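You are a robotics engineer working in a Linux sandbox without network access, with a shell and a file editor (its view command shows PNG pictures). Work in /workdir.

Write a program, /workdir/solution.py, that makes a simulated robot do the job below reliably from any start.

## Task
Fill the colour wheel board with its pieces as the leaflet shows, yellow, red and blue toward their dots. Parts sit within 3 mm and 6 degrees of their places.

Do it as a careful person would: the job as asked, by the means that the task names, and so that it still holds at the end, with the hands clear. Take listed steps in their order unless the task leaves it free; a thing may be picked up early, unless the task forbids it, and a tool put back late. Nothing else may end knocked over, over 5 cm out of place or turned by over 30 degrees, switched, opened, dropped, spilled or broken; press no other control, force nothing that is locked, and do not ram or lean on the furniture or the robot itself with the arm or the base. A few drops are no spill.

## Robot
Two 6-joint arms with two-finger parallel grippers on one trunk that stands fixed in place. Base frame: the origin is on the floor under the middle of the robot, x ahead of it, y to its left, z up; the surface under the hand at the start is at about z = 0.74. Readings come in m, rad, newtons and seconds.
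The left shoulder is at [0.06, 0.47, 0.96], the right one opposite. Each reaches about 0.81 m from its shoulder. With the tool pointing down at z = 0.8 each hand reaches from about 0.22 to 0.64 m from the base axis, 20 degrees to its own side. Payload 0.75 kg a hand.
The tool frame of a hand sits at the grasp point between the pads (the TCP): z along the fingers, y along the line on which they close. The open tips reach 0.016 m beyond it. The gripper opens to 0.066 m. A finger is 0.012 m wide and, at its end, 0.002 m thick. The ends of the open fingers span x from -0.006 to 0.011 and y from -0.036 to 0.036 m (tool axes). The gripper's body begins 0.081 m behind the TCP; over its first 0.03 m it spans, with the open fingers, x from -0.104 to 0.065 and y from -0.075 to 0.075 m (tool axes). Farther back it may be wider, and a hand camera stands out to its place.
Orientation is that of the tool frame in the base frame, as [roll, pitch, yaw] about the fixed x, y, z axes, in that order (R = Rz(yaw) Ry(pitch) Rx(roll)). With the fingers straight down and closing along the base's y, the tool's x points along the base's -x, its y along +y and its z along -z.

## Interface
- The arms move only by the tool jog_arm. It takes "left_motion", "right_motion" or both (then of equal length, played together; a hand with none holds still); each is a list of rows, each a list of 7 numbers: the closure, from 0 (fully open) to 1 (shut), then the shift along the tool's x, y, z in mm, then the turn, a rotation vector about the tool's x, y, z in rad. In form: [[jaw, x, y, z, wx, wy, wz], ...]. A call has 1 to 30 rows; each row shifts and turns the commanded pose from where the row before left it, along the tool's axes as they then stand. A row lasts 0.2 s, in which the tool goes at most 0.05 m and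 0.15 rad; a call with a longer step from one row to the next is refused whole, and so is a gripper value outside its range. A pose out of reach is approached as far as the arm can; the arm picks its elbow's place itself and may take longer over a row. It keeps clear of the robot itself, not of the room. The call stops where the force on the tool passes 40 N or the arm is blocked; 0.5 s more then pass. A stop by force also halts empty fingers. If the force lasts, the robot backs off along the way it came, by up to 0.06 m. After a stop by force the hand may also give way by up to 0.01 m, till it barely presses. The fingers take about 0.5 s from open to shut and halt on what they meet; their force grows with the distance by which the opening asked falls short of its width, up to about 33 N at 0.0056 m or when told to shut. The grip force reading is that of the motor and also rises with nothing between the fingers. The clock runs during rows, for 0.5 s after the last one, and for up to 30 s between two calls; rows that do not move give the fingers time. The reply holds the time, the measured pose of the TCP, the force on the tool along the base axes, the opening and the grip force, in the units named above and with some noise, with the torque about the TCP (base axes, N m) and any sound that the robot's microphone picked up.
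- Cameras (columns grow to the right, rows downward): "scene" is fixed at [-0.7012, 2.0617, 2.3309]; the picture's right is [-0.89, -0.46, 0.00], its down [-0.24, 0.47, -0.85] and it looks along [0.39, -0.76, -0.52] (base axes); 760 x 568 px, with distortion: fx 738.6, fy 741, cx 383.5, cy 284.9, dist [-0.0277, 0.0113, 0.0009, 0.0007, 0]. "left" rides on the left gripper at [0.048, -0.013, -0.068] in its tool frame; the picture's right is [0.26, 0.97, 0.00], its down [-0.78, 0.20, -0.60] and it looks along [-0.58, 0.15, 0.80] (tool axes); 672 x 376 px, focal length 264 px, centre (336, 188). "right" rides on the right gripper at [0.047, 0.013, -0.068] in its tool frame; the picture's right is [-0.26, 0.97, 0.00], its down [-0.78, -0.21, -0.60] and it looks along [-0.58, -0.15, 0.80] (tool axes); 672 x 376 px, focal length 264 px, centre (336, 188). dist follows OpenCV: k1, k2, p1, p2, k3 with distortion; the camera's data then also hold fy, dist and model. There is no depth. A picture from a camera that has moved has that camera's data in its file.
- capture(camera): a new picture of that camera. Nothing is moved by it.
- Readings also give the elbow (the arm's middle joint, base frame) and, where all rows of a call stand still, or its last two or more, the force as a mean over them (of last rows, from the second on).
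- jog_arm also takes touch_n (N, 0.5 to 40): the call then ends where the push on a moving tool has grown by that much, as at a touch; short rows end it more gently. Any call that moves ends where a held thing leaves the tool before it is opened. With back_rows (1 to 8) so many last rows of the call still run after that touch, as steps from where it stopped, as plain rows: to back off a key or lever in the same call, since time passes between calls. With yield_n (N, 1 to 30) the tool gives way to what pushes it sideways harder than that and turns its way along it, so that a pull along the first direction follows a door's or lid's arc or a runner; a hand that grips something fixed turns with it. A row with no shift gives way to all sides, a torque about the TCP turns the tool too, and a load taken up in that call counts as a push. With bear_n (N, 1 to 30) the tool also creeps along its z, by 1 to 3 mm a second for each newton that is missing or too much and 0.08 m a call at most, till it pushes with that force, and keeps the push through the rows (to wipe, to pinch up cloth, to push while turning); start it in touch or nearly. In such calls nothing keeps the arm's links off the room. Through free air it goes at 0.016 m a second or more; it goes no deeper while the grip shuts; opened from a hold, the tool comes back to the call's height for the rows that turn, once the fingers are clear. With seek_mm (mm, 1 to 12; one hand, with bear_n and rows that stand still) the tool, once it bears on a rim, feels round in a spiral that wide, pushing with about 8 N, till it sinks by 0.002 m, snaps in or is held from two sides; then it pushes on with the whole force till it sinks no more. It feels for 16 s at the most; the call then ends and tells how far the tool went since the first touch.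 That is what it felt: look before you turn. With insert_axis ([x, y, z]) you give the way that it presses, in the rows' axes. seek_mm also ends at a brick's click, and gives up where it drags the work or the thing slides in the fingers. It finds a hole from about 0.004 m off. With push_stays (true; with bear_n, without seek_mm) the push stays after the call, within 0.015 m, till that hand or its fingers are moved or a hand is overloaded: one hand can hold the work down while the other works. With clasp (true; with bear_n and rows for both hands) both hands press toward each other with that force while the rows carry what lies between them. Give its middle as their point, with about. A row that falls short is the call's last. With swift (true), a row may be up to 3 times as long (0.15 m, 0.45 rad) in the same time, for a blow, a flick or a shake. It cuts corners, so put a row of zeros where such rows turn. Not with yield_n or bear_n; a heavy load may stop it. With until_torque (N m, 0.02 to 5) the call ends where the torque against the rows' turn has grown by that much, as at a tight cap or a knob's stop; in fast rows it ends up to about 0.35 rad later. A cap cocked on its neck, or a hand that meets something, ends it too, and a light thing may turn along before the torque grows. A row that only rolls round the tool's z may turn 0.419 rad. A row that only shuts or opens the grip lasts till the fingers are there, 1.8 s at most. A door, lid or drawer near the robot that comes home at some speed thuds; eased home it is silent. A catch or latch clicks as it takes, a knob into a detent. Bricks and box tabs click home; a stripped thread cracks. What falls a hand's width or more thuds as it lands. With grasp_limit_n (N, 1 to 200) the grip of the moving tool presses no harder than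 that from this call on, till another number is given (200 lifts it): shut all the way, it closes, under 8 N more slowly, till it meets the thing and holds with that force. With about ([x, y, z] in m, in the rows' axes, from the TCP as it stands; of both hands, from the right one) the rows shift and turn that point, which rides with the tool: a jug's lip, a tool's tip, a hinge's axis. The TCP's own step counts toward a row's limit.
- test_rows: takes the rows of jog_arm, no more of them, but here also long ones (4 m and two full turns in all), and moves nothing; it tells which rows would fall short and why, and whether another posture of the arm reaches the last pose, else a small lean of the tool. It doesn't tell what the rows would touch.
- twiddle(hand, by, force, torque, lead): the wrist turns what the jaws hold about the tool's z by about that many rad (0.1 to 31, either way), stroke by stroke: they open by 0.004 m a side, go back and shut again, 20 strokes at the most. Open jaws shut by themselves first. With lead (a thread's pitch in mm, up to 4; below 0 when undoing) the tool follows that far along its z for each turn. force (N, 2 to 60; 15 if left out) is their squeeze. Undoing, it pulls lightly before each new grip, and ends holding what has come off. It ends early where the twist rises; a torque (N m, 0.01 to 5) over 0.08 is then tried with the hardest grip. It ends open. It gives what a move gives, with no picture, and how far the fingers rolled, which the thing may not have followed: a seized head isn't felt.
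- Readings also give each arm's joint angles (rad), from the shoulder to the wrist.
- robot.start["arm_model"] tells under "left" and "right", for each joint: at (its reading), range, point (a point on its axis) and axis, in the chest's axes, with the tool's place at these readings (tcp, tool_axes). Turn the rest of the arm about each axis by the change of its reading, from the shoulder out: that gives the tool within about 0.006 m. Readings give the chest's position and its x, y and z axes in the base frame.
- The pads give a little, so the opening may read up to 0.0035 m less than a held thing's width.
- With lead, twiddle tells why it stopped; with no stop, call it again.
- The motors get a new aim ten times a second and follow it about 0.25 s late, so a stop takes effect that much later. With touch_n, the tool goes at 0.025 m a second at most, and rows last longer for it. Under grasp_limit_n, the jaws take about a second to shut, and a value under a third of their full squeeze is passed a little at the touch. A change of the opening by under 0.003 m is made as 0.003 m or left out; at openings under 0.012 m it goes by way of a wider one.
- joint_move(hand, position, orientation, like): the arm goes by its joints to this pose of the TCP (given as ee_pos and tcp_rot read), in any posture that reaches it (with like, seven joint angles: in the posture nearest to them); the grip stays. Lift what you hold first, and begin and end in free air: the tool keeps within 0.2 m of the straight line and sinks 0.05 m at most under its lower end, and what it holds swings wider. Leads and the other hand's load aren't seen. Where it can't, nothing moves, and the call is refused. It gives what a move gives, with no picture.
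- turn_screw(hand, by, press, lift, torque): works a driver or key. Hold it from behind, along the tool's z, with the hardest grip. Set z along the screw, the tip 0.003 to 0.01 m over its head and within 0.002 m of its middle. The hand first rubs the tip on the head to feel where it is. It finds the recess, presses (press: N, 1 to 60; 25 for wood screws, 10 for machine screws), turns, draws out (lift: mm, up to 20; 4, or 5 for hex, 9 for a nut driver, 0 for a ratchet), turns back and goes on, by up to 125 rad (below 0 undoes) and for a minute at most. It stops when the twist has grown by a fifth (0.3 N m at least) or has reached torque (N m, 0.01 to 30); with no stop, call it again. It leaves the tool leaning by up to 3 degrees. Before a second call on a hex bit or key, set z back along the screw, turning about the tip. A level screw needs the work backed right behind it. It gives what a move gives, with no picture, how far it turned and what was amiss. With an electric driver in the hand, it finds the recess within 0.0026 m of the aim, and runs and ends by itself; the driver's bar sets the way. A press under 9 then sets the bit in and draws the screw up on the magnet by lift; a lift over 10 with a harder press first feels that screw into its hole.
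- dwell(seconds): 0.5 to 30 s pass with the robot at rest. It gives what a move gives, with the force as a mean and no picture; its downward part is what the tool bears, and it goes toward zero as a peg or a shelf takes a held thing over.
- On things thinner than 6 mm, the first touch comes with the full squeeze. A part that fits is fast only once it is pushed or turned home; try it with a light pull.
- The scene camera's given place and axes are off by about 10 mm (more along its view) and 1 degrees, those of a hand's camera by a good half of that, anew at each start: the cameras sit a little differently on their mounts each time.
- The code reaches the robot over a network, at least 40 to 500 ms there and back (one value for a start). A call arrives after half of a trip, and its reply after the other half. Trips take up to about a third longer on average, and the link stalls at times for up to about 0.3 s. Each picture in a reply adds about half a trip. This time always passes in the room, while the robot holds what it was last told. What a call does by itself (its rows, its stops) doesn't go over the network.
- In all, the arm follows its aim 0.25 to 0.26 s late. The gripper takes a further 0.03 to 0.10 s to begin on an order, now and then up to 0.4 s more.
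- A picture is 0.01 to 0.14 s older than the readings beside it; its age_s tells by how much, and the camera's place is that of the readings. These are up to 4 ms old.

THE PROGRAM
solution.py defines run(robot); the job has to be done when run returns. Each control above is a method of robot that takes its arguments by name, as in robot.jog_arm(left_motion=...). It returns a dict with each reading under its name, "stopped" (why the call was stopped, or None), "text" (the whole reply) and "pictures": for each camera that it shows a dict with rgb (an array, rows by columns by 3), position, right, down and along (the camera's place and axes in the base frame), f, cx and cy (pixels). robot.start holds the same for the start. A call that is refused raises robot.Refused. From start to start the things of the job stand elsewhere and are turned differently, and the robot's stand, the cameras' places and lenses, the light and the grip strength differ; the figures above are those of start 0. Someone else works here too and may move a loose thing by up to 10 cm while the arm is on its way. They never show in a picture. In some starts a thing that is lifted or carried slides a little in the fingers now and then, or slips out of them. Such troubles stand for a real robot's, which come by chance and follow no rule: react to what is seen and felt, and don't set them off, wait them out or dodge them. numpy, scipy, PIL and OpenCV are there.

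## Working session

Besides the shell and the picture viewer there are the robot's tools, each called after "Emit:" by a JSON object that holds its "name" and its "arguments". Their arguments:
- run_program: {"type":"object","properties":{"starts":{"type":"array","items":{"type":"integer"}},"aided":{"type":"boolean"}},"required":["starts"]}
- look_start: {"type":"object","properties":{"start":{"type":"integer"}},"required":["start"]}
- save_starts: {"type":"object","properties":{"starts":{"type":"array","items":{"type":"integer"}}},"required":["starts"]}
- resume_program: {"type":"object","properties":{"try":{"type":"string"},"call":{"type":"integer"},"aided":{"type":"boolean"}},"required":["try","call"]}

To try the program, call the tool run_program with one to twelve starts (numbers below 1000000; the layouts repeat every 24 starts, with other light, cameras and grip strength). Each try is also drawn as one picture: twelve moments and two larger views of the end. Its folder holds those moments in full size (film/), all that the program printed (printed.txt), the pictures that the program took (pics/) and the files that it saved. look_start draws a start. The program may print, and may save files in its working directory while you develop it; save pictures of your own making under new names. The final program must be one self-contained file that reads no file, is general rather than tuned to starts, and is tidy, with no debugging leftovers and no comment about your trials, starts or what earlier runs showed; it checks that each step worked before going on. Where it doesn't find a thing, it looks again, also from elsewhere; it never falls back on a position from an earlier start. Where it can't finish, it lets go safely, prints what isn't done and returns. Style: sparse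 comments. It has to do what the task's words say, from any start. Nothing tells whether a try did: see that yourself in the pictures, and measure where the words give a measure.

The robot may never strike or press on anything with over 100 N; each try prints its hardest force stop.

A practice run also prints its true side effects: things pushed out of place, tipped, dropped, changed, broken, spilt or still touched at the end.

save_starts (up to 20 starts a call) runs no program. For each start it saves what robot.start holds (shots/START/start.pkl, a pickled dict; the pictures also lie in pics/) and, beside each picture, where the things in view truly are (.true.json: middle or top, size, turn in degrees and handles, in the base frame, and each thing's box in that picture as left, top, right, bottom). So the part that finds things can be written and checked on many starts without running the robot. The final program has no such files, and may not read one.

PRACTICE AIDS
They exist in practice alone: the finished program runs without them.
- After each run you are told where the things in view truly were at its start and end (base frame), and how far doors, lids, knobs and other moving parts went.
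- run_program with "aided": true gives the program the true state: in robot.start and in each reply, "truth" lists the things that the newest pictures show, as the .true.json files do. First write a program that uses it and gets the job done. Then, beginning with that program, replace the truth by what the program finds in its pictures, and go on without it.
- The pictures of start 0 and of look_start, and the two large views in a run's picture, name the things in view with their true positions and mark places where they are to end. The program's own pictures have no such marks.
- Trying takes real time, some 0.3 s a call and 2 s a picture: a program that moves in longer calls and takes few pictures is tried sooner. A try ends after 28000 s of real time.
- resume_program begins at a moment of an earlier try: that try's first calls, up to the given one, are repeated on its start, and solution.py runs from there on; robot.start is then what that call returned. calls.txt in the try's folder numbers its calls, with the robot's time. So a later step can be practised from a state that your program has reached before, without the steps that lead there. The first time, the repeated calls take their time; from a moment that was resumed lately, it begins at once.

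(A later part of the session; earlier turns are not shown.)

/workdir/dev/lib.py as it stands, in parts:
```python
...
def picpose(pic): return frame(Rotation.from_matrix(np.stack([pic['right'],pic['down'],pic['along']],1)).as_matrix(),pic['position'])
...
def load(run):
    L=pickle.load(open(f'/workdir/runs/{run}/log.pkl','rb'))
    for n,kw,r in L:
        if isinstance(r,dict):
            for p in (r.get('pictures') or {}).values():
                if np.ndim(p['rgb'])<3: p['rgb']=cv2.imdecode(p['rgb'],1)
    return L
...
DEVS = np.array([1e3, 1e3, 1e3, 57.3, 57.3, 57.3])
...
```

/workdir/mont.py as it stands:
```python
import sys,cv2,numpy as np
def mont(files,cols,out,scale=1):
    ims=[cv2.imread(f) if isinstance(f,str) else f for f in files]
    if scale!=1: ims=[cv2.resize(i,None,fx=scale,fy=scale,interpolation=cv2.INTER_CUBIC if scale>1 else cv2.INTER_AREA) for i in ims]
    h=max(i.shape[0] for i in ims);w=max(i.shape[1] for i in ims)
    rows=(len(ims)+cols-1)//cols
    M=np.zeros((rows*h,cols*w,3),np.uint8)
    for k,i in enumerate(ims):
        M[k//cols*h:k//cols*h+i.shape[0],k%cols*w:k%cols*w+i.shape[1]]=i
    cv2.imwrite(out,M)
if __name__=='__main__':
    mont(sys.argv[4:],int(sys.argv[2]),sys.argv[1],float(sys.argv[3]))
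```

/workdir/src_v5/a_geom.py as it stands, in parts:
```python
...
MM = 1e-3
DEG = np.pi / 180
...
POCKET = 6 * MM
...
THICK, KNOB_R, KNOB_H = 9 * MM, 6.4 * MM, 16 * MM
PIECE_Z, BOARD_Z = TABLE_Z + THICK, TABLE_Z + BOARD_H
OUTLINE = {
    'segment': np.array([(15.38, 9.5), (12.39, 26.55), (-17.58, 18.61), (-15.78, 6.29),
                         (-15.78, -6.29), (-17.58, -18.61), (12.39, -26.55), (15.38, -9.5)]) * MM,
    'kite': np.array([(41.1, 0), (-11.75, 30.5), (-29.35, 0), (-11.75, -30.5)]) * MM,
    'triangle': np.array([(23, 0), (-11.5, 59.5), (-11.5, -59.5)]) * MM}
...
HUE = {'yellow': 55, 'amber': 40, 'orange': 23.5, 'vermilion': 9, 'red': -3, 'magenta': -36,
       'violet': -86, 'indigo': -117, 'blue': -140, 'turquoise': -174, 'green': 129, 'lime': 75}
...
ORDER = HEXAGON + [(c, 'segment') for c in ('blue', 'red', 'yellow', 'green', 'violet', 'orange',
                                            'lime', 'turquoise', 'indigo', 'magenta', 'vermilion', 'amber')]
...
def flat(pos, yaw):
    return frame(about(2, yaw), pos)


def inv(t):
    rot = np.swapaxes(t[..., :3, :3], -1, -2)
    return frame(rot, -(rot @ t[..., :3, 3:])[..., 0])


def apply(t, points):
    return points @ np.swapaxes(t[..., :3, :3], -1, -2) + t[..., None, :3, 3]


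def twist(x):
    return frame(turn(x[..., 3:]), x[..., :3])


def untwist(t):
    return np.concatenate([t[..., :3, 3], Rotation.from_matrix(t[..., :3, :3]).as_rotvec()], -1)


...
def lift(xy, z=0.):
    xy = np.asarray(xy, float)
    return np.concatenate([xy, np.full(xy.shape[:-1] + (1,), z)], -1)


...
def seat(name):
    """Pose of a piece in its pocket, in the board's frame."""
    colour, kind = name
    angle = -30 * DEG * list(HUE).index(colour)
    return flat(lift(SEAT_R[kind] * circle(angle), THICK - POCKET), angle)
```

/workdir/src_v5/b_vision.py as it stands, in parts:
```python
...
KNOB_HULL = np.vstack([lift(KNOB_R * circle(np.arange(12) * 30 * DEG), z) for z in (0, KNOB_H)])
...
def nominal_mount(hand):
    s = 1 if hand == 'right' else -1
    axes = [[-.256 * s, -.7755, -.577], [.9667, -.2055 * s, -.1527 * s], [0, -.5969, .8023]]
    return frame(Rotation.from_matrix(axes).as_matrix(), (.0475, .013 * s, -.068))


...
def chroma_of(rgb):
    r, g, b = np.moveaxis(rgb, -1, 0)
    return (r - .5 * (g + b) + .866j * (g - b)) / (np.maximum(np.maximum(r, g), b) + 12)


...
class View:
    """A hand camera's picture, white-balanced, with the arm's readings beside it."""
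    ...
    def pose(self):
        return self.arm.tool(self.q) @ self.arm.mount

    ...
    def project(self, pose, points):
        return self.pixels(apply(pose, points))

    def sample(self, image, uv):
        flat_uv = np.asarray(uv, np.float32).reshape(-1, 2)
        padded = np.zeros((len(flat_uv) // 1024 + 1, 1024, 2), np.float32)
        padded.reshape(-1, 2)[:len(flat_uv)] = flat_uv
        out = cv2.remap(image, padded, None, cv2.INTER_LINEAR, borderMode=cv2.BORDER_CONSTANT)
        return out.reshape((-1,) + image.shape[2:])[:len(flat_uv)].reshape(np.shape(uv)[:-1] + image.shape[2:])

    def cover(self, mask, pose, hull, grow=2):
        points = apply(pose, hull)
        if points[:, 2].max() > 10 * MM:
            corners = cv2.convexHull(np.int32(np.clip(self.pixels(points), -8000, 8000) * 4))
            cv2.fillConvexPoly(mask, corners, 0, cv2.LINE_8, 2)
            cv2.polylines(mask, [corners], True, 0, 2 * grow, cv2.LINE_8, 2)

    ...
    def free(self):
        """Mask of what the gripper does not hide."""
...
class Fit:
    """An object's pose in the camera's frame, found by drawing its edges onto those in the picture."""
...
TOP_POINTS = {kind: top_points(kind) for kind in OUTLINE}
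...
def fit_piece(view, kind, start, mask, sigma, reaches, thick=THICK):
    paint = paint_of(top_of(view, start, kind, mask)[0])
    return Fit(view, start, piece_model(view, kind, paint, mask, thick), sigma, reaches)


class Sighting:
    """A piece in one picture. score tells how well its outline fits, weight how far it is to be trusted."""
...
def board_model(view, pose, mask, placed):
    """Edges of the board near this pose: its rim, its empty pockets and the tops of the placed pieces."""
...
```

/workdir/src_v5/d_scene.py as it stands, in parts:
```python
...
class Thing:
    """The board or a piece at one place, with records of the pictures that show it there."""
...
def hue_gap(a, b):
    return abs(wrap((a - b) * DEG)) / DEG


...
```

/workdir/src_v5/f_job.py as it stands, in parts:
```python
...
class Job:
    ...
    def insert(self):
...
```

Emit:
{"name": "run_program", "arguments": {"starts": [240,363,486,609,734,858,981,1102]}}

```text
start 240: the program ran to its end; ended at 1008 s after 578 calls; force stops 0; side effects: none; picture: runs/020_start240/film.png
truly, at the start (base frame, m): yellow segment middle [0.341, 0.282, 0.752], turned 23.0 degrees; amber segment middle [0.291, 0.178, 0.753], turned 89.0 degrees; orange segment middle [0.425, 0.08, 0.752], turned 87.0 degrees; vermilion segment middle [0.315, -0.532, 0.753], turned 128.0 degrees; red segment middle [0.633, -0.384, 0.752], turned 105.0 degrees; magenta segment middle [0.339, -0.263, 0.753], turned -25.0 degrees; violet segment middle [0.28, -0.434, 0.752], turned 145.0 degrees; indigo segment middle [0.316, 0.343, 0.753], turned 170.0 degrees; blue segment middle [0.428, -0.258, 0.752], turned -168.0 degrees; turquoise segment middle [0.413, 0.196, 0.753], turned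 -111.0 degrees; green segment middle [0.461, -0.567, 0.752], turned -51.0 degrees; lime segment middle [0.331, 0.029, 0.753], turned 31.0 degrees; yellow kite middle [0.519, 0.2, 0.752], turned -87.0 degrees; red kite middle [0.476, 0.3, 0.752], turned 103.0 degrees; blue kite middle [0.506, 0.057, 0.752], turned -137.0 degrees; orange triangle middle [0.519, -0.424, 0.752], turned 4.0 degrees
truly, at the end (base frame, m): yellow segment middle [0.538, -0.1, 0.768], turned -90.0 degrees; amber segment middle [0.525, -0.147, 0.769], turned -120.0 degrees; orange segment middle [0.492, -0.18, 0.768], turned -150.0 degrees; vermilion segment middle [0.445, -0.193, 0.769], turned -180.0 degrees; red segment middle [0.398, -0.18, 0.768], turned 150.0 degrees; magenta segment middle [0.364, -0.147, 0.769], turned 120.0 degrees; violet segment middle [0.352, -0.1, 0.768], turned 90.0 degrees; indigo segment middle [0.365, -0.053, 0.769], turned 60.0 degrees; blue segment middle [0.399, -0.019, 0.768], turned 30.0 degrees; turquoise segment middle [0.445, -0.007, 0.769], turned 0.0 degrees; green segment middle [0.492, -0.019, 0.768], turned -31.0 degrees; lime segment middle [0.526, -0.053, 0.769], turned -60.0 degrees; yellow kite middle [0.481, -0.101, 0.768], turned -90.0 degrees; red kite middle [0.427, -0.131, 0.768], turned 150.0 degrees; blue kite middle [0.427, -0.069, 0.768], turned 30.0 degrees; orange triangle middle [0.472, -0.147, 0.768], turned -150.0 degrees
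Indigo segment: it does not sit in the fingers as it did.
All 18 pieces lie in their places.

start 363: the program ran to its end; ended at 1291 s after 610 calls; force stops 0; side effects: none; picture: runs/020_start363/film.png
truly, at the start (base frame, m): yellow segment middle [0.351, 0.303, 0.752], turned 136.0 degrees; amber segment middle [0.382, 0.144, 0.753], turned -139.0 degrees; orange segment middle [0.475, 0.128, 0.752], turned -99.0 degrees; vermilion segment middle [0.388, 0.058, 0.753], turned -149.0 degrees; red segment middle [0.529, -0.304, 0.752], turned 91.0 degrees; magenta segment middle [0.309, -0.381, 0.753], turned -145.0 degrees; violet segment middle [0.389, -0.415, 0.752], turned 69.0 degrees; indigo segment middle [0.545, 0.35, 0.753], turned -154.0 degrees; blue segment middle [0.381, -0.314, 0.752], turned -110.0 degrees; turquoise segment middle [0.375, 0.401, 0.753], turned -5.0 degrees; green segment middle [0.561, -0.522, 0.752], turned -75.0 degrees; lime segment middle [0.49, 0.271, 0.753], turned -82.0 degrees; yellow kite middle [0.629, 0.216, 0.752], turned -98.0 degrees; red kite middle [0.649, 0.331, 0.752], turned 61.0 degrees; blue kite middle [0.594, 0.092, 0.752], turned 13.0 degrees; orange triangle middle [0.497, -0.42, 0.752], turned -8.0 degrees
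truly, at the end (base frame, m): yellow segment middle [0.588, -0.05, 0.768], turned -90.0 degrees; amber segment middle [0.575, -0.097, 0.769], turned -120.0 degrees; orange segment middle [0.542, -0.131, 0.768], turned -149.0 degrees; vermilion segment middle [0.495, -0.143, 0.769], turned 180.0 degrees; red segment middle [0.448, -0.131, 0.768], turned 150.0 degrees; magenta segment middle [0.415, -0.097, 0.769], turned 120.0 degrees; violet segment middle [0.402, -0.05, 0.768], turned 90.0 degrees; indigo segment middle [0.414, -0.004, 0.769], turned 60.0 degrees; blue segment middle [0.449, 0.03, 0.768], turned 30.0 degrees; turquoise segment middle [0.495, 0.043, 0.769], turned 0.0 degrees; green segment middle [0.541, 0.03, 0.768], turned -30.0 degrees; lime segment middle [0.575, -0.003, 0.769], turned -60.0 degrees; yellow kite middle [0.531, -0.05, 0.768], turned -90.0 degrees; red kite middle [0.477, -0.082, 0.768], turned 150.0 degrees; blue kite middle [0.477, -0.018, 0.768], turned 30.0 degrees; orange triangle middle [0.522, -0.097, 0.768], turned -150.0 degrees
All 18 pieces lie in their places.

start 486: the program ran to its end; ended at 1122 s after 601 calls; force stops 0; side effects: none; picture: runs/020_start486/film.png
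truly, at the start (base frame, m): yellow segment middle [0.514, 0.344, 0.752], turned 127.0 degrees; amber segment middle [0.399, 0.024, 0.753], turned 25.0 degrees; orange segment middle [0.416, 0.183, 0.752], turned -152.0 degrees; vermilion segment middle [0.755, -0.319, 0.753], turned -139.0 degrees; red segment middle [0.433, -0.128, 0.752], turned 80.0 degrees; magenta segment middle [0.434, -0.206, 0.753], turned 3.0 degrees; violet segment middle [0.442, -0.418, 0.752], turned -73.0 degrees; indigo segment middle [0.573, 0.479, 0.753], turned 119.0 degrees; blue segment middle [0.525, -0.105, 0.752], turned -147.0 degrees; turquoise segment middle [0.497, 0.445, 0.753], turned -137.0 degrees; green segment middle [0.637, -0.41, 0.752], turned -119.0 degrees; lime segment middle [0.419, 0.342, 0.753], turned 68.0 degrees; yellow kite middle [0.597, 0.344, 0.752], turned 170.0 degrees; red kite middle [0.729, 0.398, 0.752], turned -173.0 degrees; blue kite middle [0.606, 0.209, 0.752], turned -145.0 degrees; orange triangle middle [0.522, -0.323, 0.752], turned 156.0 degrees
truly, at the end (base frame, m): yellow segment middle [0.638, 0.05, 0.768], turned -90.0 degrees; amber segment middle [0.625, 0.003, 0.769], turned -119.0 degrees; orange segment middle [0.591, -0.031, 0.768], turned -150.0 degrees; vermilion segment middle [0.545, -0.043, 0.769], turned 180.0 degrees; red segment middle [0.498, -0.03, 0.768], turned 150.0 degrees; magenta segment middle [0.464, 0.004, 0.769], turned 120.0 degrees; violet segment middle [0.452, 0.05, 0.768], turned 91.0 degrees; indigo segment middle [0.465, 0.096, 0.769], turned 60.0 degrees; blue segment middle [0.498, 0.13, 0.768], turned 30.0 degrees; turquoise segment middle [0.545, 0.143, 0.769], turned 0.0 degrees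; green segment middle [0.591, 0.13, 0.768], turned -30.0 degrees; lime segment middle [0.625, 0.096, 0.769], turned -60.0 degrees; yellow kite middle [0.582, 0.049, 0.768], turned -91.0 degrees; red kite middle [0.528, 0.018, 0.768], turned 150.0 degrees; blue kite middle [0.528, 0.081, 0.768], turned 30.0 degrees; orange triangle middle [0.572, 0.003, 0.768], turned -150.0 degrees
All 18 pieces lie in their places.

start 609: the program ran to its end; ended at 1147 s after 613 calls; force stops 0; side effects: none; picture: runs/020_start609/film.png
truly, at the start (base frame, m): yellow segment middle [0.566, 0.297, 0.752], turned 103.0 degrees; amber segment middle [0.511, 0.177, 0.753], turned -114.0 degrees; orange segment middle [0.375, -0.137, 0.752], turned -171.0 degrees; vermilion segment middle [0.367, -0.207, 0.753], turned 91.0 degrees; red segment middle [0.363, -0.295, 0.752], turned -59.0 degrees; magenta segment middle [0.457, -0.461, 0.753], turned 33.0 degrees; violet segment middle [0.347, -0.383, 0.752], turned -52.0 degrees; indigo segment middle [0.441, 0.286, 0.753], turned -4.0 degrees; blue segment middle [0.456, -0.165, 0.752], turned 3.0 degrees; turquoise segment middle [0.366, 0.092, 0.753], turned 18.0 degrees; green segment middle [0.492, -0.385, 0.752], turned 169.0 degrees; lime segment middle [0.58, 0.23, 0.753], turned -5.0 degrees; yellow kite middle [0.688, 0.28, 0.752], turned 101.0 degrees; red kite middle [0.359, 0.393, 0.752], turned 119.0 degrees; blue kite middle [0.554, 0.437, 0.752], turned -82.0 degrees; orange triangle middle [0.596, -0.413, 0.752], turned 134.0 degrees
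truly, at the end (base frame, m): yellow segment middle [0.588, 0.0, 0.768], turned -90.0 degrees; amber segment middle [0.576, -0.046, 0.769], turned -120.0 degrees; orange segment middle [0.541, -0.081, 0.768], turned -150.0 degrees; vermilion segment middle [0.495, -0.093, 0.769], turned 180.0 degrees; red segment middle [0.449, -0.081, 0.768], turned 150.0 degrees; magenta segment middle [0.415, -0.047, 0.769], turned 120.0 degrees; violet segment middle [0.402, 0.0, 0.768], turned 90.0 degrees; indigo segment middle [0.415, 0.046, 0.769], turned 60.0 degrees; blue segment middle [0.449, 0.08, 0.768], turned 30.0 degrees; turquoise segment middle [0.495, 0.093, 0.769], turned 0.0 degrees; green segment middle [0.542, 0.08, 0.768], turned -30.0 degrees; lime segment middle [0.575, 0.047, 0.769], turned -60.0 degrees; yellow kite middle [0.532, -0.001, 0.768], turned -90.0 degrees; red kite middle [0.476, -0.032, 0.768], turned 150.0 degrees; blue kite middle [0.477, 0.032, 0.768], turned 29.0 degrees; orange triangle middle [0.522, -0.047, 0.768], turned -150.0 degrees
All 18 pieces lie in their places.

start 734: the program ran to its end; ended at 1036 s after 577 calls; force stops 0; side effects: none; picture: runs/020_start734/film.png
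truly, at the start (base frame, m): yellow segment middle [0.387, 0.449, 0.752], turned -158.0 degrees; amber segment middle [0.392, 0.193, 0.753], turned 20.0 degrees; orange segment middle [0.428, 0.371, 0.752], turned -126.0 degrees; vermilion segment middle [0.45, -0.125, 0.753], turned -84.0 degrees; red segment middle [0.586, -0.491, 0.752], turned -122.0 degrees; magenta segment middle [0.555, -0.195, 0.753], turned 67.0 degrees; violet segment middle [0.454, -0.38, 0.752], turned 91.0 degrees; indigo segment middle [0.401, 0.271, 0.753], turned 175.0 degrees; blue segment middle [0.448, -0.228, 0.752], turned -40.0 degrees; turquoise segment middle [0.502, 0.409, 0.753], turned 178.0 degrees; green segment middle [0.39, -0.383, 0.752], turned 45.0 degrees; lime segment middle [0.422, 0.128, 0.753], turned 162.0 degrees; yellow kite middle [0.665, 0.273, 0.752], turned -108.0 degrees; red kite middle [0.608, 0.433, 0.752], turned 84.0 degrees; blue kite middle [0.483, 0.211, 0.752], turned 84.0 degrees; orange triangle middle [0.698, -0.416, 0.752], turned 161.0 degrees
truly, at the end (base frame, m): yellow segment middle [0.638, 0.0, 0.768], turned -90.0 degrees; amber segment middle [0.626, -0.046, 0.769], turned -120.0 degrees; orange segment middle [0.592, -0.081, 0.768], turned -150.0 degrees; vermilion segment middle [0.545, -0.093, 0.769], turned 180.0 degrees; red segment middle [0.499, -0.081, 0.768], turned 150.0 degrees; magenta segment middle [0.465, -0.047, 0.769], turned 120.0 degrees; violet segment middle [0.452, 0.0, 0.768], turned 90.0 degrees; indigo segment middle [0.465, 0.047, 0.769], turned 60.0 degrees; blue segment middle [0.498, 0.08, 0.768], turned 30.0 degrees; turquoise segment middle [0.545, 0.093, 0.769], turned 0.0 degrees; lime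 segment middle [0.625, 0.046, 0.769], turned -60.0 degrees; yellow kite middle [0.582, 0.0, 0.768], turned -90.0 degrees; red kite middle [0.527, -0.032, 0.768], turned 151.0 degrees; blue kite middle [0.528, 0.032, 0.768], turned 30.0 degrees; orange triangle middle [0.573, -0.047, 0.768], turned -150.0 degrees; violet triangle middle [0.49, 0.0, 0.768], turned 90.0 degrees
All 18 pieces lie in their places.

start 858: the program ran to its end; ended at 1120 s after 601 calls; force stops 0; side effects: none; picture: runs/020_start858/film.png
truly, at the start (base frame, m): yellow segment middle [0.516, 0.413, 0.752], turned -47.0 degrees; amber segment middle [0.37, 0.078, 0.753], turned 38.0 degrees; orange segment middle [0.679, 0.423, 0.752], turned -169.0 degrees; vermilion segment middle [0.457, -0.149, 0.753], turned 87.0 degrees; red segment middle [0.591, -0.355, 0.752], turned 99.0 degrees; magenta segment middle [0.363, -0.267, 0.753], turned -100.0 degrees; violet segment middle [0.663, -0.327, 0.752], turned 105.0 degrees; indigo segment middle [0.446, 0.294, 0.753], turned -62.0 degrees; blue segment middle [0.376, -0.186, 0.752], turned 170.0 degrees; turquoise segment middle [0.34, 0.186, 0.753], turned 40.0 degrees; green segment middle [0.465, -0.462, 0.752], turned -52.0 degrees; lime segment middle [0.339, -0.05, 0.753], turned -156.0 degrees; yellow kite middle [0.467, 0.19, 0.752], turned 65.0 degrees; red kite middle [0.573, 0.152, 0.752], turned 127.0 degrees; blue kite middle [0.331, 0.284, 0.752], turned -104.0 degrees; orange triangle middle [0.588, -0.114, 0.752], turned 68.0 degrees
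truly, at the end (base frame, m): yellow segment middle [0.588, 0.0, 0.768], turned -90.0 degrees; amber segment middle [0.575, -0.047, 0.769], turned -120.0 degrees; orange segment middle [0.542, -0.081, 0.768], turned -150.0 degrees; vermilion segment middle [0.495, -0.093, 0.769], turned 180.0 degrees; red segment middle [0.448, -0.08, 0.768], turned 150.0 degrees; magenta segment middle [0.415, -0.047, 0.769], turned 120.0 degrees; violet segment middle [0.402, 0.0, 0.768], turned 90.0 degrees; indigo segment middle [0.415, 0.047, 0.769], turned 60.0 degrees; blue segment middle [0.449, 0.08, 0.768], turned 30.0 degrees; turquoise segment middle [0.495, 0.093, 0.769], turned 0.0 degrees; green segment middle [0.541, 0.081, 0.768], turned -30.0 degrees; lime segment middle [0.576, 0.046, 0.769], turned -60.0 degrees; yellow kite middle [0.532, 0.0, 0.768], turned -90.0 degrees; red kite middle [0.476, -0.032, 0.768], turned 150.0 degrees; blue kite middle [0.477, 0.031, 0.768], turned 31.0 degrees; orange triangle middle [0.523, -0.047, 0.768], turned -150.0 degrees
Amber segment: it does not lie as it should in its pocket.
All 18 pieces lie in their places.

start 981: the program ran to its end; ended at 1125 s after 647 calls; force stops 0; side effects: none; picture: runs/020_start981/film.png
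truly, at the start (base frame, m): yellow segment middle [0.458, 0.403, 0.752], turned 42.0 degrees; amber segment middle [0.65, 0.124, 0.753], turned 177.0 degrees; orange segment middle [0.569, 0.287, 0.752], turned 121.0 degrees; vermilion segment middle [0.354, -0.411, 0.753], turned -43.0 degrees; red segment middle [0.46, -0.216, 0.752], turned 81.0 degrees; magenta segment middle [0.403, -0.054, 0.753], turned 132.0 degrees; violet segment middle [0.46, -0.493, 0.752], turned 102.0 degrees; indigo segment middle [0.47, 0.227, 0.753], turned -69.0 degrees; blue segment middle [0.635, -0.141, 0.752], turned -160.0 degrees; turquoise segment middle [0.394, 0.301, 0.753], turned 133.0 degrees; green segment middle [0.409, -0.323, 0.752], turned 84.0 degrees; lime segment middle [0.417, 0.069, 0.753], turned -99.0 degrees; yellow kite middle [0.662, 0.292, 0.752], turned -99.0 degrees; red kite middle [0.609, 0.431, 0.752], turned 103.0 degrees; blue kite middle [0.565, 0.187, 0.752], turned 26.0 degrees; orange triangle middle [0.53, -0.411, 0.752], turned 104.0 degrees
truly, at the end (base frame, m): yellow segment middle [0.638, 0.0, 0.768], turned -90.0 degrees; amber segment middle [0.626, -0.047, 0.769], turned -120.0 degrees; orange segment middle [0.591, -0.081, 0.768], turned -150.0 degrees; vermilion segment middle [0.545, -0.093, 0.769], turned 180.0 degrees; red segment middle [0.498, -0.08, 0.768], turned 150.0 degrees; magenta segment middle [0.465, -0.047, 0.769], turned 120.0 degrees; violet segment middle [0.452, 0.0, 0.768], turned 90.0 degrees; indigo segment middle [0.465, 0.046, 0.769], turned 60.0 degrees; blue segment middle [0.498, 0.08, 0.768], turned 30.0 degrees; turquoise segment middle [0.545, 0.093, 0.769], turned 0.0 degrees; green segment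 middle [0.592, 0.08, 0.768], turned -30.0 degrees; lime segment middle [0.626, 0.046, 0.769], turned -60.0 degrees; yellow kite middle [0.581, 0.0, 0.768], turned -90.0 degrees; red kite middle [0.528, -0.031, 0.768], turned 150.0 degrees; blue kite middle [0.527, 0.031, 0.768], turned 30.0 degrees; orange triangle middle [0.572, -0.047, 0.768], turned -150.0 degrees
Orange segment: it does not sit in the fingers as it did.
All 18 pieces lie in their places.

start 1102: the program ran to its end; ended at 864 s after 519 calls; force stops 0; side effects: none; picture: runs/020_start1102/film.png
truly, at the start (base frame, m): yellow segment middle [0.508, 0.479, 0.752], turned -95.0 degrees; amber segment middle [0.252, 0.248, 0.753], turned 24.0 degrees; orange segment middle [0.462, 0.184, 0.752], turned -91.0 degrees; vermilion segment middle [0.297, -0.206, 0.753], turned 13.0 degrees; red segment middle [0.411, -0.136, 0.752], turned -83.0 degrees; magenta segment middle [0.325, -0.126, 0.753], turned -52.0 degrees; violet segment middle [0.245, -0.045, 0.752], turned -51.0 degrees; indigo segment middle [0.401, 0.319, 0.753], turned 64.0 degrees; blue segment middle [0.409, -0.46, 0.752], turned 168.0 degrees; turquoise segment middle [0.224, 0.486, 0.753], turned 51.0 degrees; green segment middle [0.33, -0.386, 0.752], turned 86.0 degrees; lime segment middle [0.281, 0.145, 0.753], turned -129.0 degrees; yellow kite middle [0.489, 0.342, 0.752], turned -102.0 degrees; red kite middle [0.421, 0.43, 0.752], turned 83.0 degrees; blue kite middle [0.308, 0.432, 0.752], turned -179.0 degrees; orange triangle middle [0.496, -0.353, 0.752], turned -21.0 degrees
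truly, at the end (base frame, m): yellow segment middle [0.488, 0.05, 0.768], turned -90.0 degrees; amber segment middle [0.476, 0.004, 0.769], turned -120.0 degrees; orange segment middle [0.442, -0.031, 0.768], turned -150.0 degrees; vermilion segment middle [0.395, -0.043, 0.769], turned 180.0 degrees; red segment middle [0.349, -0.031, 0.768], turned 150.0 degrees; magenta segment middle [0.315, 0.003, 0.769], turned 120.0 degrees; violet segment middle [0.302, 0.05, 0.768], turned 90.0 degrees; indigo segment middle [0.315, 0.097, 0.769], turned 60.0 degrees; blue segment middle [0.349, 0.131, 0.768], turned 30.0 degrees; turquoise segment middle [0.395, 0.143, 0.769], turned 0.0 degrees; green segment middle [0.441, 0.13, 0.768], turned -30.0 degrees; lime segment middle [0.476, 0.096, 0.769], turned -60.0 degrees; yellow kite middle [0.432, 0.05, 0.768], turned -91.0 degrees; red kite middle [0.376, 0.018, 0.768], turned 150.0 degrees; blue kite middle [0.377, 0.082, 0.768], turned 30.0 degrees; orange triangle middle [0.422, 0.003, 0.768], turned -150.0 degrees
truly, parts that move: teal mailer left inner wall turns from 90 (shut) to 0 (open) degrees: 0 at the start, 0 to 0 on the way, 0 at the end
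All 18 pieces lie in their places.
```

```bash
cd /workdir && sed -n 1,6p runs/020_start240/calls.txt; ls runs/020_start240/pics | tail -4; cat runs/020_start240/pics/$(ls runs/020_start240/pics | tail -2 | head -1); echo; cat runs/020_start240/printed.txt; ls runs/020_start240/film
cat > dev/end.py <<'E'
# measure every piece in the last pictures of a try, against the board found in the same picture
import sys; sys.path.insert(0,'dev')
from lib import *
BOARD={0:(445,-100),1:(495,-50),2:(495,0),3:(495,-50),4:(495,50),5:(495,50),6:(545,50),7:(545,-50),8:(445,50),9:(495,0),10:(445,0),11:(495,-50),12:(495,50),13:(495,50),14:(545,0),15:(495,50),16:(495,50),17:(445,100),18:(495,0),19:(495,50),20:(445,0),21:(545,0),22:(395,50),23:(445,-100)}
class A:
    q=np.zeros(6);width=.066
    def __init__(s,hand,pose): s.white=np.ones(3,np.float32);s.mount=nominal_mount(hand);s.T=pose@inv(s.mount)
    def tool(s,q): return s.T
tiles=[]
for run in sys.argv[1:]:
    n=int(run.split('start')[1]); B=flat((*np.array(BOARD[n%24])*MM,BOARD_Z),0)
    placed={nm:Thing(nm[1],seat(nm)) for nm in ORDER}; res=[]
    for f in sorted(glob.glob(f'runs/{run}/pics/*.png'))[-4:]:
        p=json.load(open(f[:-4]+'.json')); p['rgb']=cv2.imread(f)[...,::-1]
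        v=View(p,A(f[:-4].split('_')[-1],picpose(p))); mask=v.free(); g=inv(v.pose)@B
        if not .15<norm(g[:3,3])<.3: continue
        pts=np.vstack([apply(seat(nm),TOP_POINTS[nm[1]][::max(1,len(TOP_POINTS[nm[1]])//12)][:12]) for nm in ORDER]); want=np.repeat([np.exp(1j*HUE[nm[0]]*DEG) for nm in ORDER],12)
        ch=chroma_of(v.im); unit=ch/(abs(ch)+.1)*mask; rng=np.random.default_rng(0); P=g[None]
        for sc in (1,.5,.25,.12):
            P=np.resize(P,(2500,4,4))@twist(sc*rng.normal(size=(2500,6))*[.015,.015,.01,.03,.03,.06]); uv=v.project(P,pts)
            u=v.sample(np.float32(unit.real),uv)+1j*v.sample(np.float32(unit.imag),uv)
            P=P[np.argsort(-(abs(u)*np.exp(-(np.angle(u/want)/.2)**2)).sum(1))[:25]]
        fit=max((Fit(v,s,board_model(v,s,mask,placed),[.01]*3+[3*DEG]*3,(8,6,4,3,2,2)) for s in P[:3]),key=lambda f:f.support)
        fit=Fit(v,fit.pose,board_model(v,fit.pose,mask,placed),[.01]*3+[3*DEG]*3,(3,2,2))
        if fit.score<.35: continue
        off={}
        for nm in ORDER:
            m=mask.copy(); pl=fit.pose@seat(nm)
            for o in ORDER:
                if o!=nm: v.cover(m,fit.pose@seat(o),KNOB_HULL)
            if v.sample(m,v.project(pl,TOP_POINTS[nm[1]])).mean()<.7: continue
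            s=Sighting(nm[1],fit_piece(v,nm[1],pl,m,[2*MM,2*MM,.1*MM,.1*DEG,.1*DEG,2*DEG],(6,4,3,2,2),THICK-POCKET),m)
            if s.score>.3: off[nm]=np.r_[(untwist(inv(pl)@s.fit.pose)*DEVS)[[0,1,5]],hue_gap(s.hue,HUE[nm[0]])]
        res.append((len(off)+fit.score,v,fit,off))
    med={nm:np.median([r[3][nm] for r in res if nm in r[3]],0) for nm in ORDER if any(nm in r[3] for r in res)}
    print(n,'views',len(res),'measured',len(med),'worst mm %.1f deg %.1f hue %.0f'%(max(norm(m[:2]) for m in med.values()),max(abs(m[2]) for m in med.values()),max(m[3] for m in med.values())),
          'green',med.get(ORDER[0],np.zeros(0))[:3].round(1),'violet',med.get(ORDER[1],np.zeros(0))[:3].round(1),[nm for nm in ORDER if nm not in med])
    _,v,fit,_=max(res,key=lambda r:r[0]); a=np.linspace(.128,-.128,375)
    im=np.uint8(np.clip(v.sample(v.im,v.project(fit.pose,lift(np.stack(np.meshgrid(a,a,indexing='ij'),-1),THICK-POCKET)))[...,::-1],0,255)).copy()
    for nm in ORDER: cv2.polylines(im,[np.int32((.128-apply(seat(nm),lift(OUTLINE[nm[1]]))[:,1::-1])/.256*374*16)],True,(255,255,255),1,cv2.LINE_AA,4)
    cv2.putText(im,str(n),(3,16),0,.55,(0,0,0),2); tiles.append(im)
while len(tiles)%4: tiles.append(tiles[0]*0)
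cv2.imwrite('v/a.png',np.vstack([np.hstack(tiles[i:i+4]) for i in range(0,len(tiles),4)]))
E
OMP_NUM_THREADS=1 python dev/end.py 020_start{240,363,486,609,734,858,981,1102}
```

```text
1 0.8 s joint_move
2 1.7 s joint_move
3 5.1 s jog_arm
4 7.6 s jog_arm
5 7.7 s capture
6 11.1 s jog_arm
625_right.json
625_right.png
627_right.json
627_right.png
{"position": [0.4176, -0.1945, 0.9394], "right": [0.2392, 0.9709, -0.0171], "down": [0.8586, -0.2033, 0.4705], "along": [0.4533, -0.1273, -0.8822], "f": 264.3, "cx": 336.0, "cy": 188.0, "age_s": 0.025}
Indigo segment: it does not sit in the fingers as it did.
All 18 pieces lie in their places.
00_0s.png
01_24s.png
02_64s.png
03_126s.png
04_187s.png
05_237s.png
06_332s.png
07_411s.png
08_567s.png
09_702s.png
10_914s.png
11_1008s.png
240 views 4 measured 18 worst mm 1.5 deg 1.1 hue 7 green [ 0.3 -0.4  0. ] violet [0.3 0.3 0. ] []
363 views 4 measured 18 worst mm 2.0 deg 0.8 hue 5 green [ 1.  -1.4  0.5] violet [-0.   0.5 -0.1] []
486 views 4 measured 18 worst mm 1.4 deg 1.1 hue 3 green [ 1.3 -0.6  0.2] violet [ 0.1 -0.2  0.2] []
609 views 3 measured 17 worst mm 2.3 deg 1.1 hue 4 green [ 1.4 -1.8 -0.2] violet [0.  0.8 0.3] [('amber', 'segment')]
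734 views 4 measured 18 worst mm 2.1 deg 0.7 hue 3 green [ 0.8 -1.1 -0.3] violet [ 0.2  0.  -0. ] []
858 views 3 measured 18 worst mm 2.5 deg 1.0 hue 5 green [ 1.5 -1.   0.3] violet [ 0.  -0.2  0. ] []
981 views 3 measured 18 worst mm 2.1 deg 0.9 hue 6 green [ 1.6 -1.4  0.5] violet [ 0.  -0.  -0.1] []
1102 views 4 measured 17 worst mm 2.5 deg 0.8 hue 3 green [-0.4  0.4 -0.6] violet [ 0.5 -0.9 -0. ] [('red', 'segment')]
```

View /workdir/v/a.png

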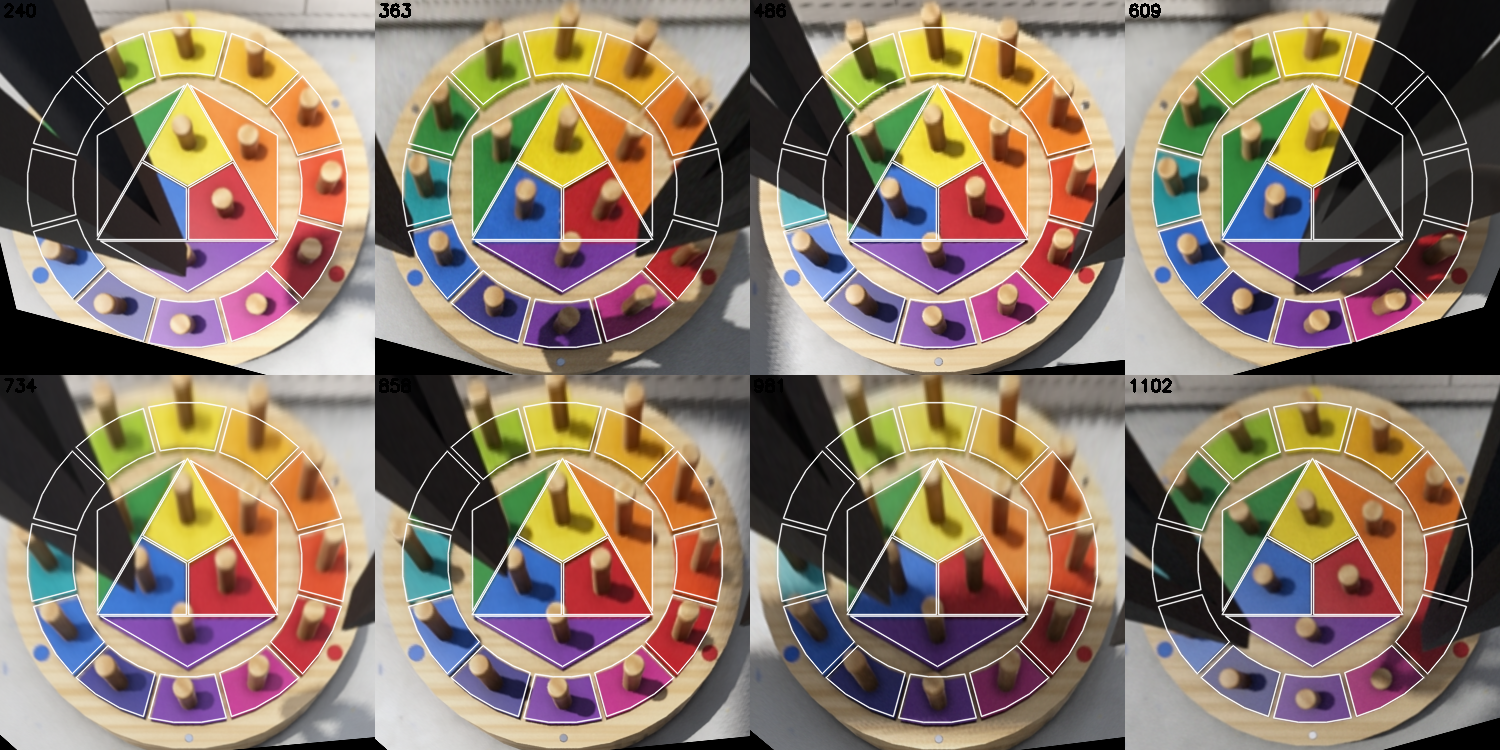

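```bash
cd /workdir && md5sum solution.py && wc -l solution.py && free -m && df -h . | tail -1 && ls
```

```text
9004b7a7f4a95919d03f97faa7c501fa  solution.py
1687 solution.py
               total        used        free      shared  buff/cache   available
Mem:            3984         344        3461          13         416        3640
Swap:              0           0           0
/dev/vda        252G  5.6G   76G   7% /
__pycache__
build.sh
cases
dev
mont.py
pics
runs
shots
solution.py
src
src_v1
src_v2
src_v3
src_v4
src_v5
start0
v
```

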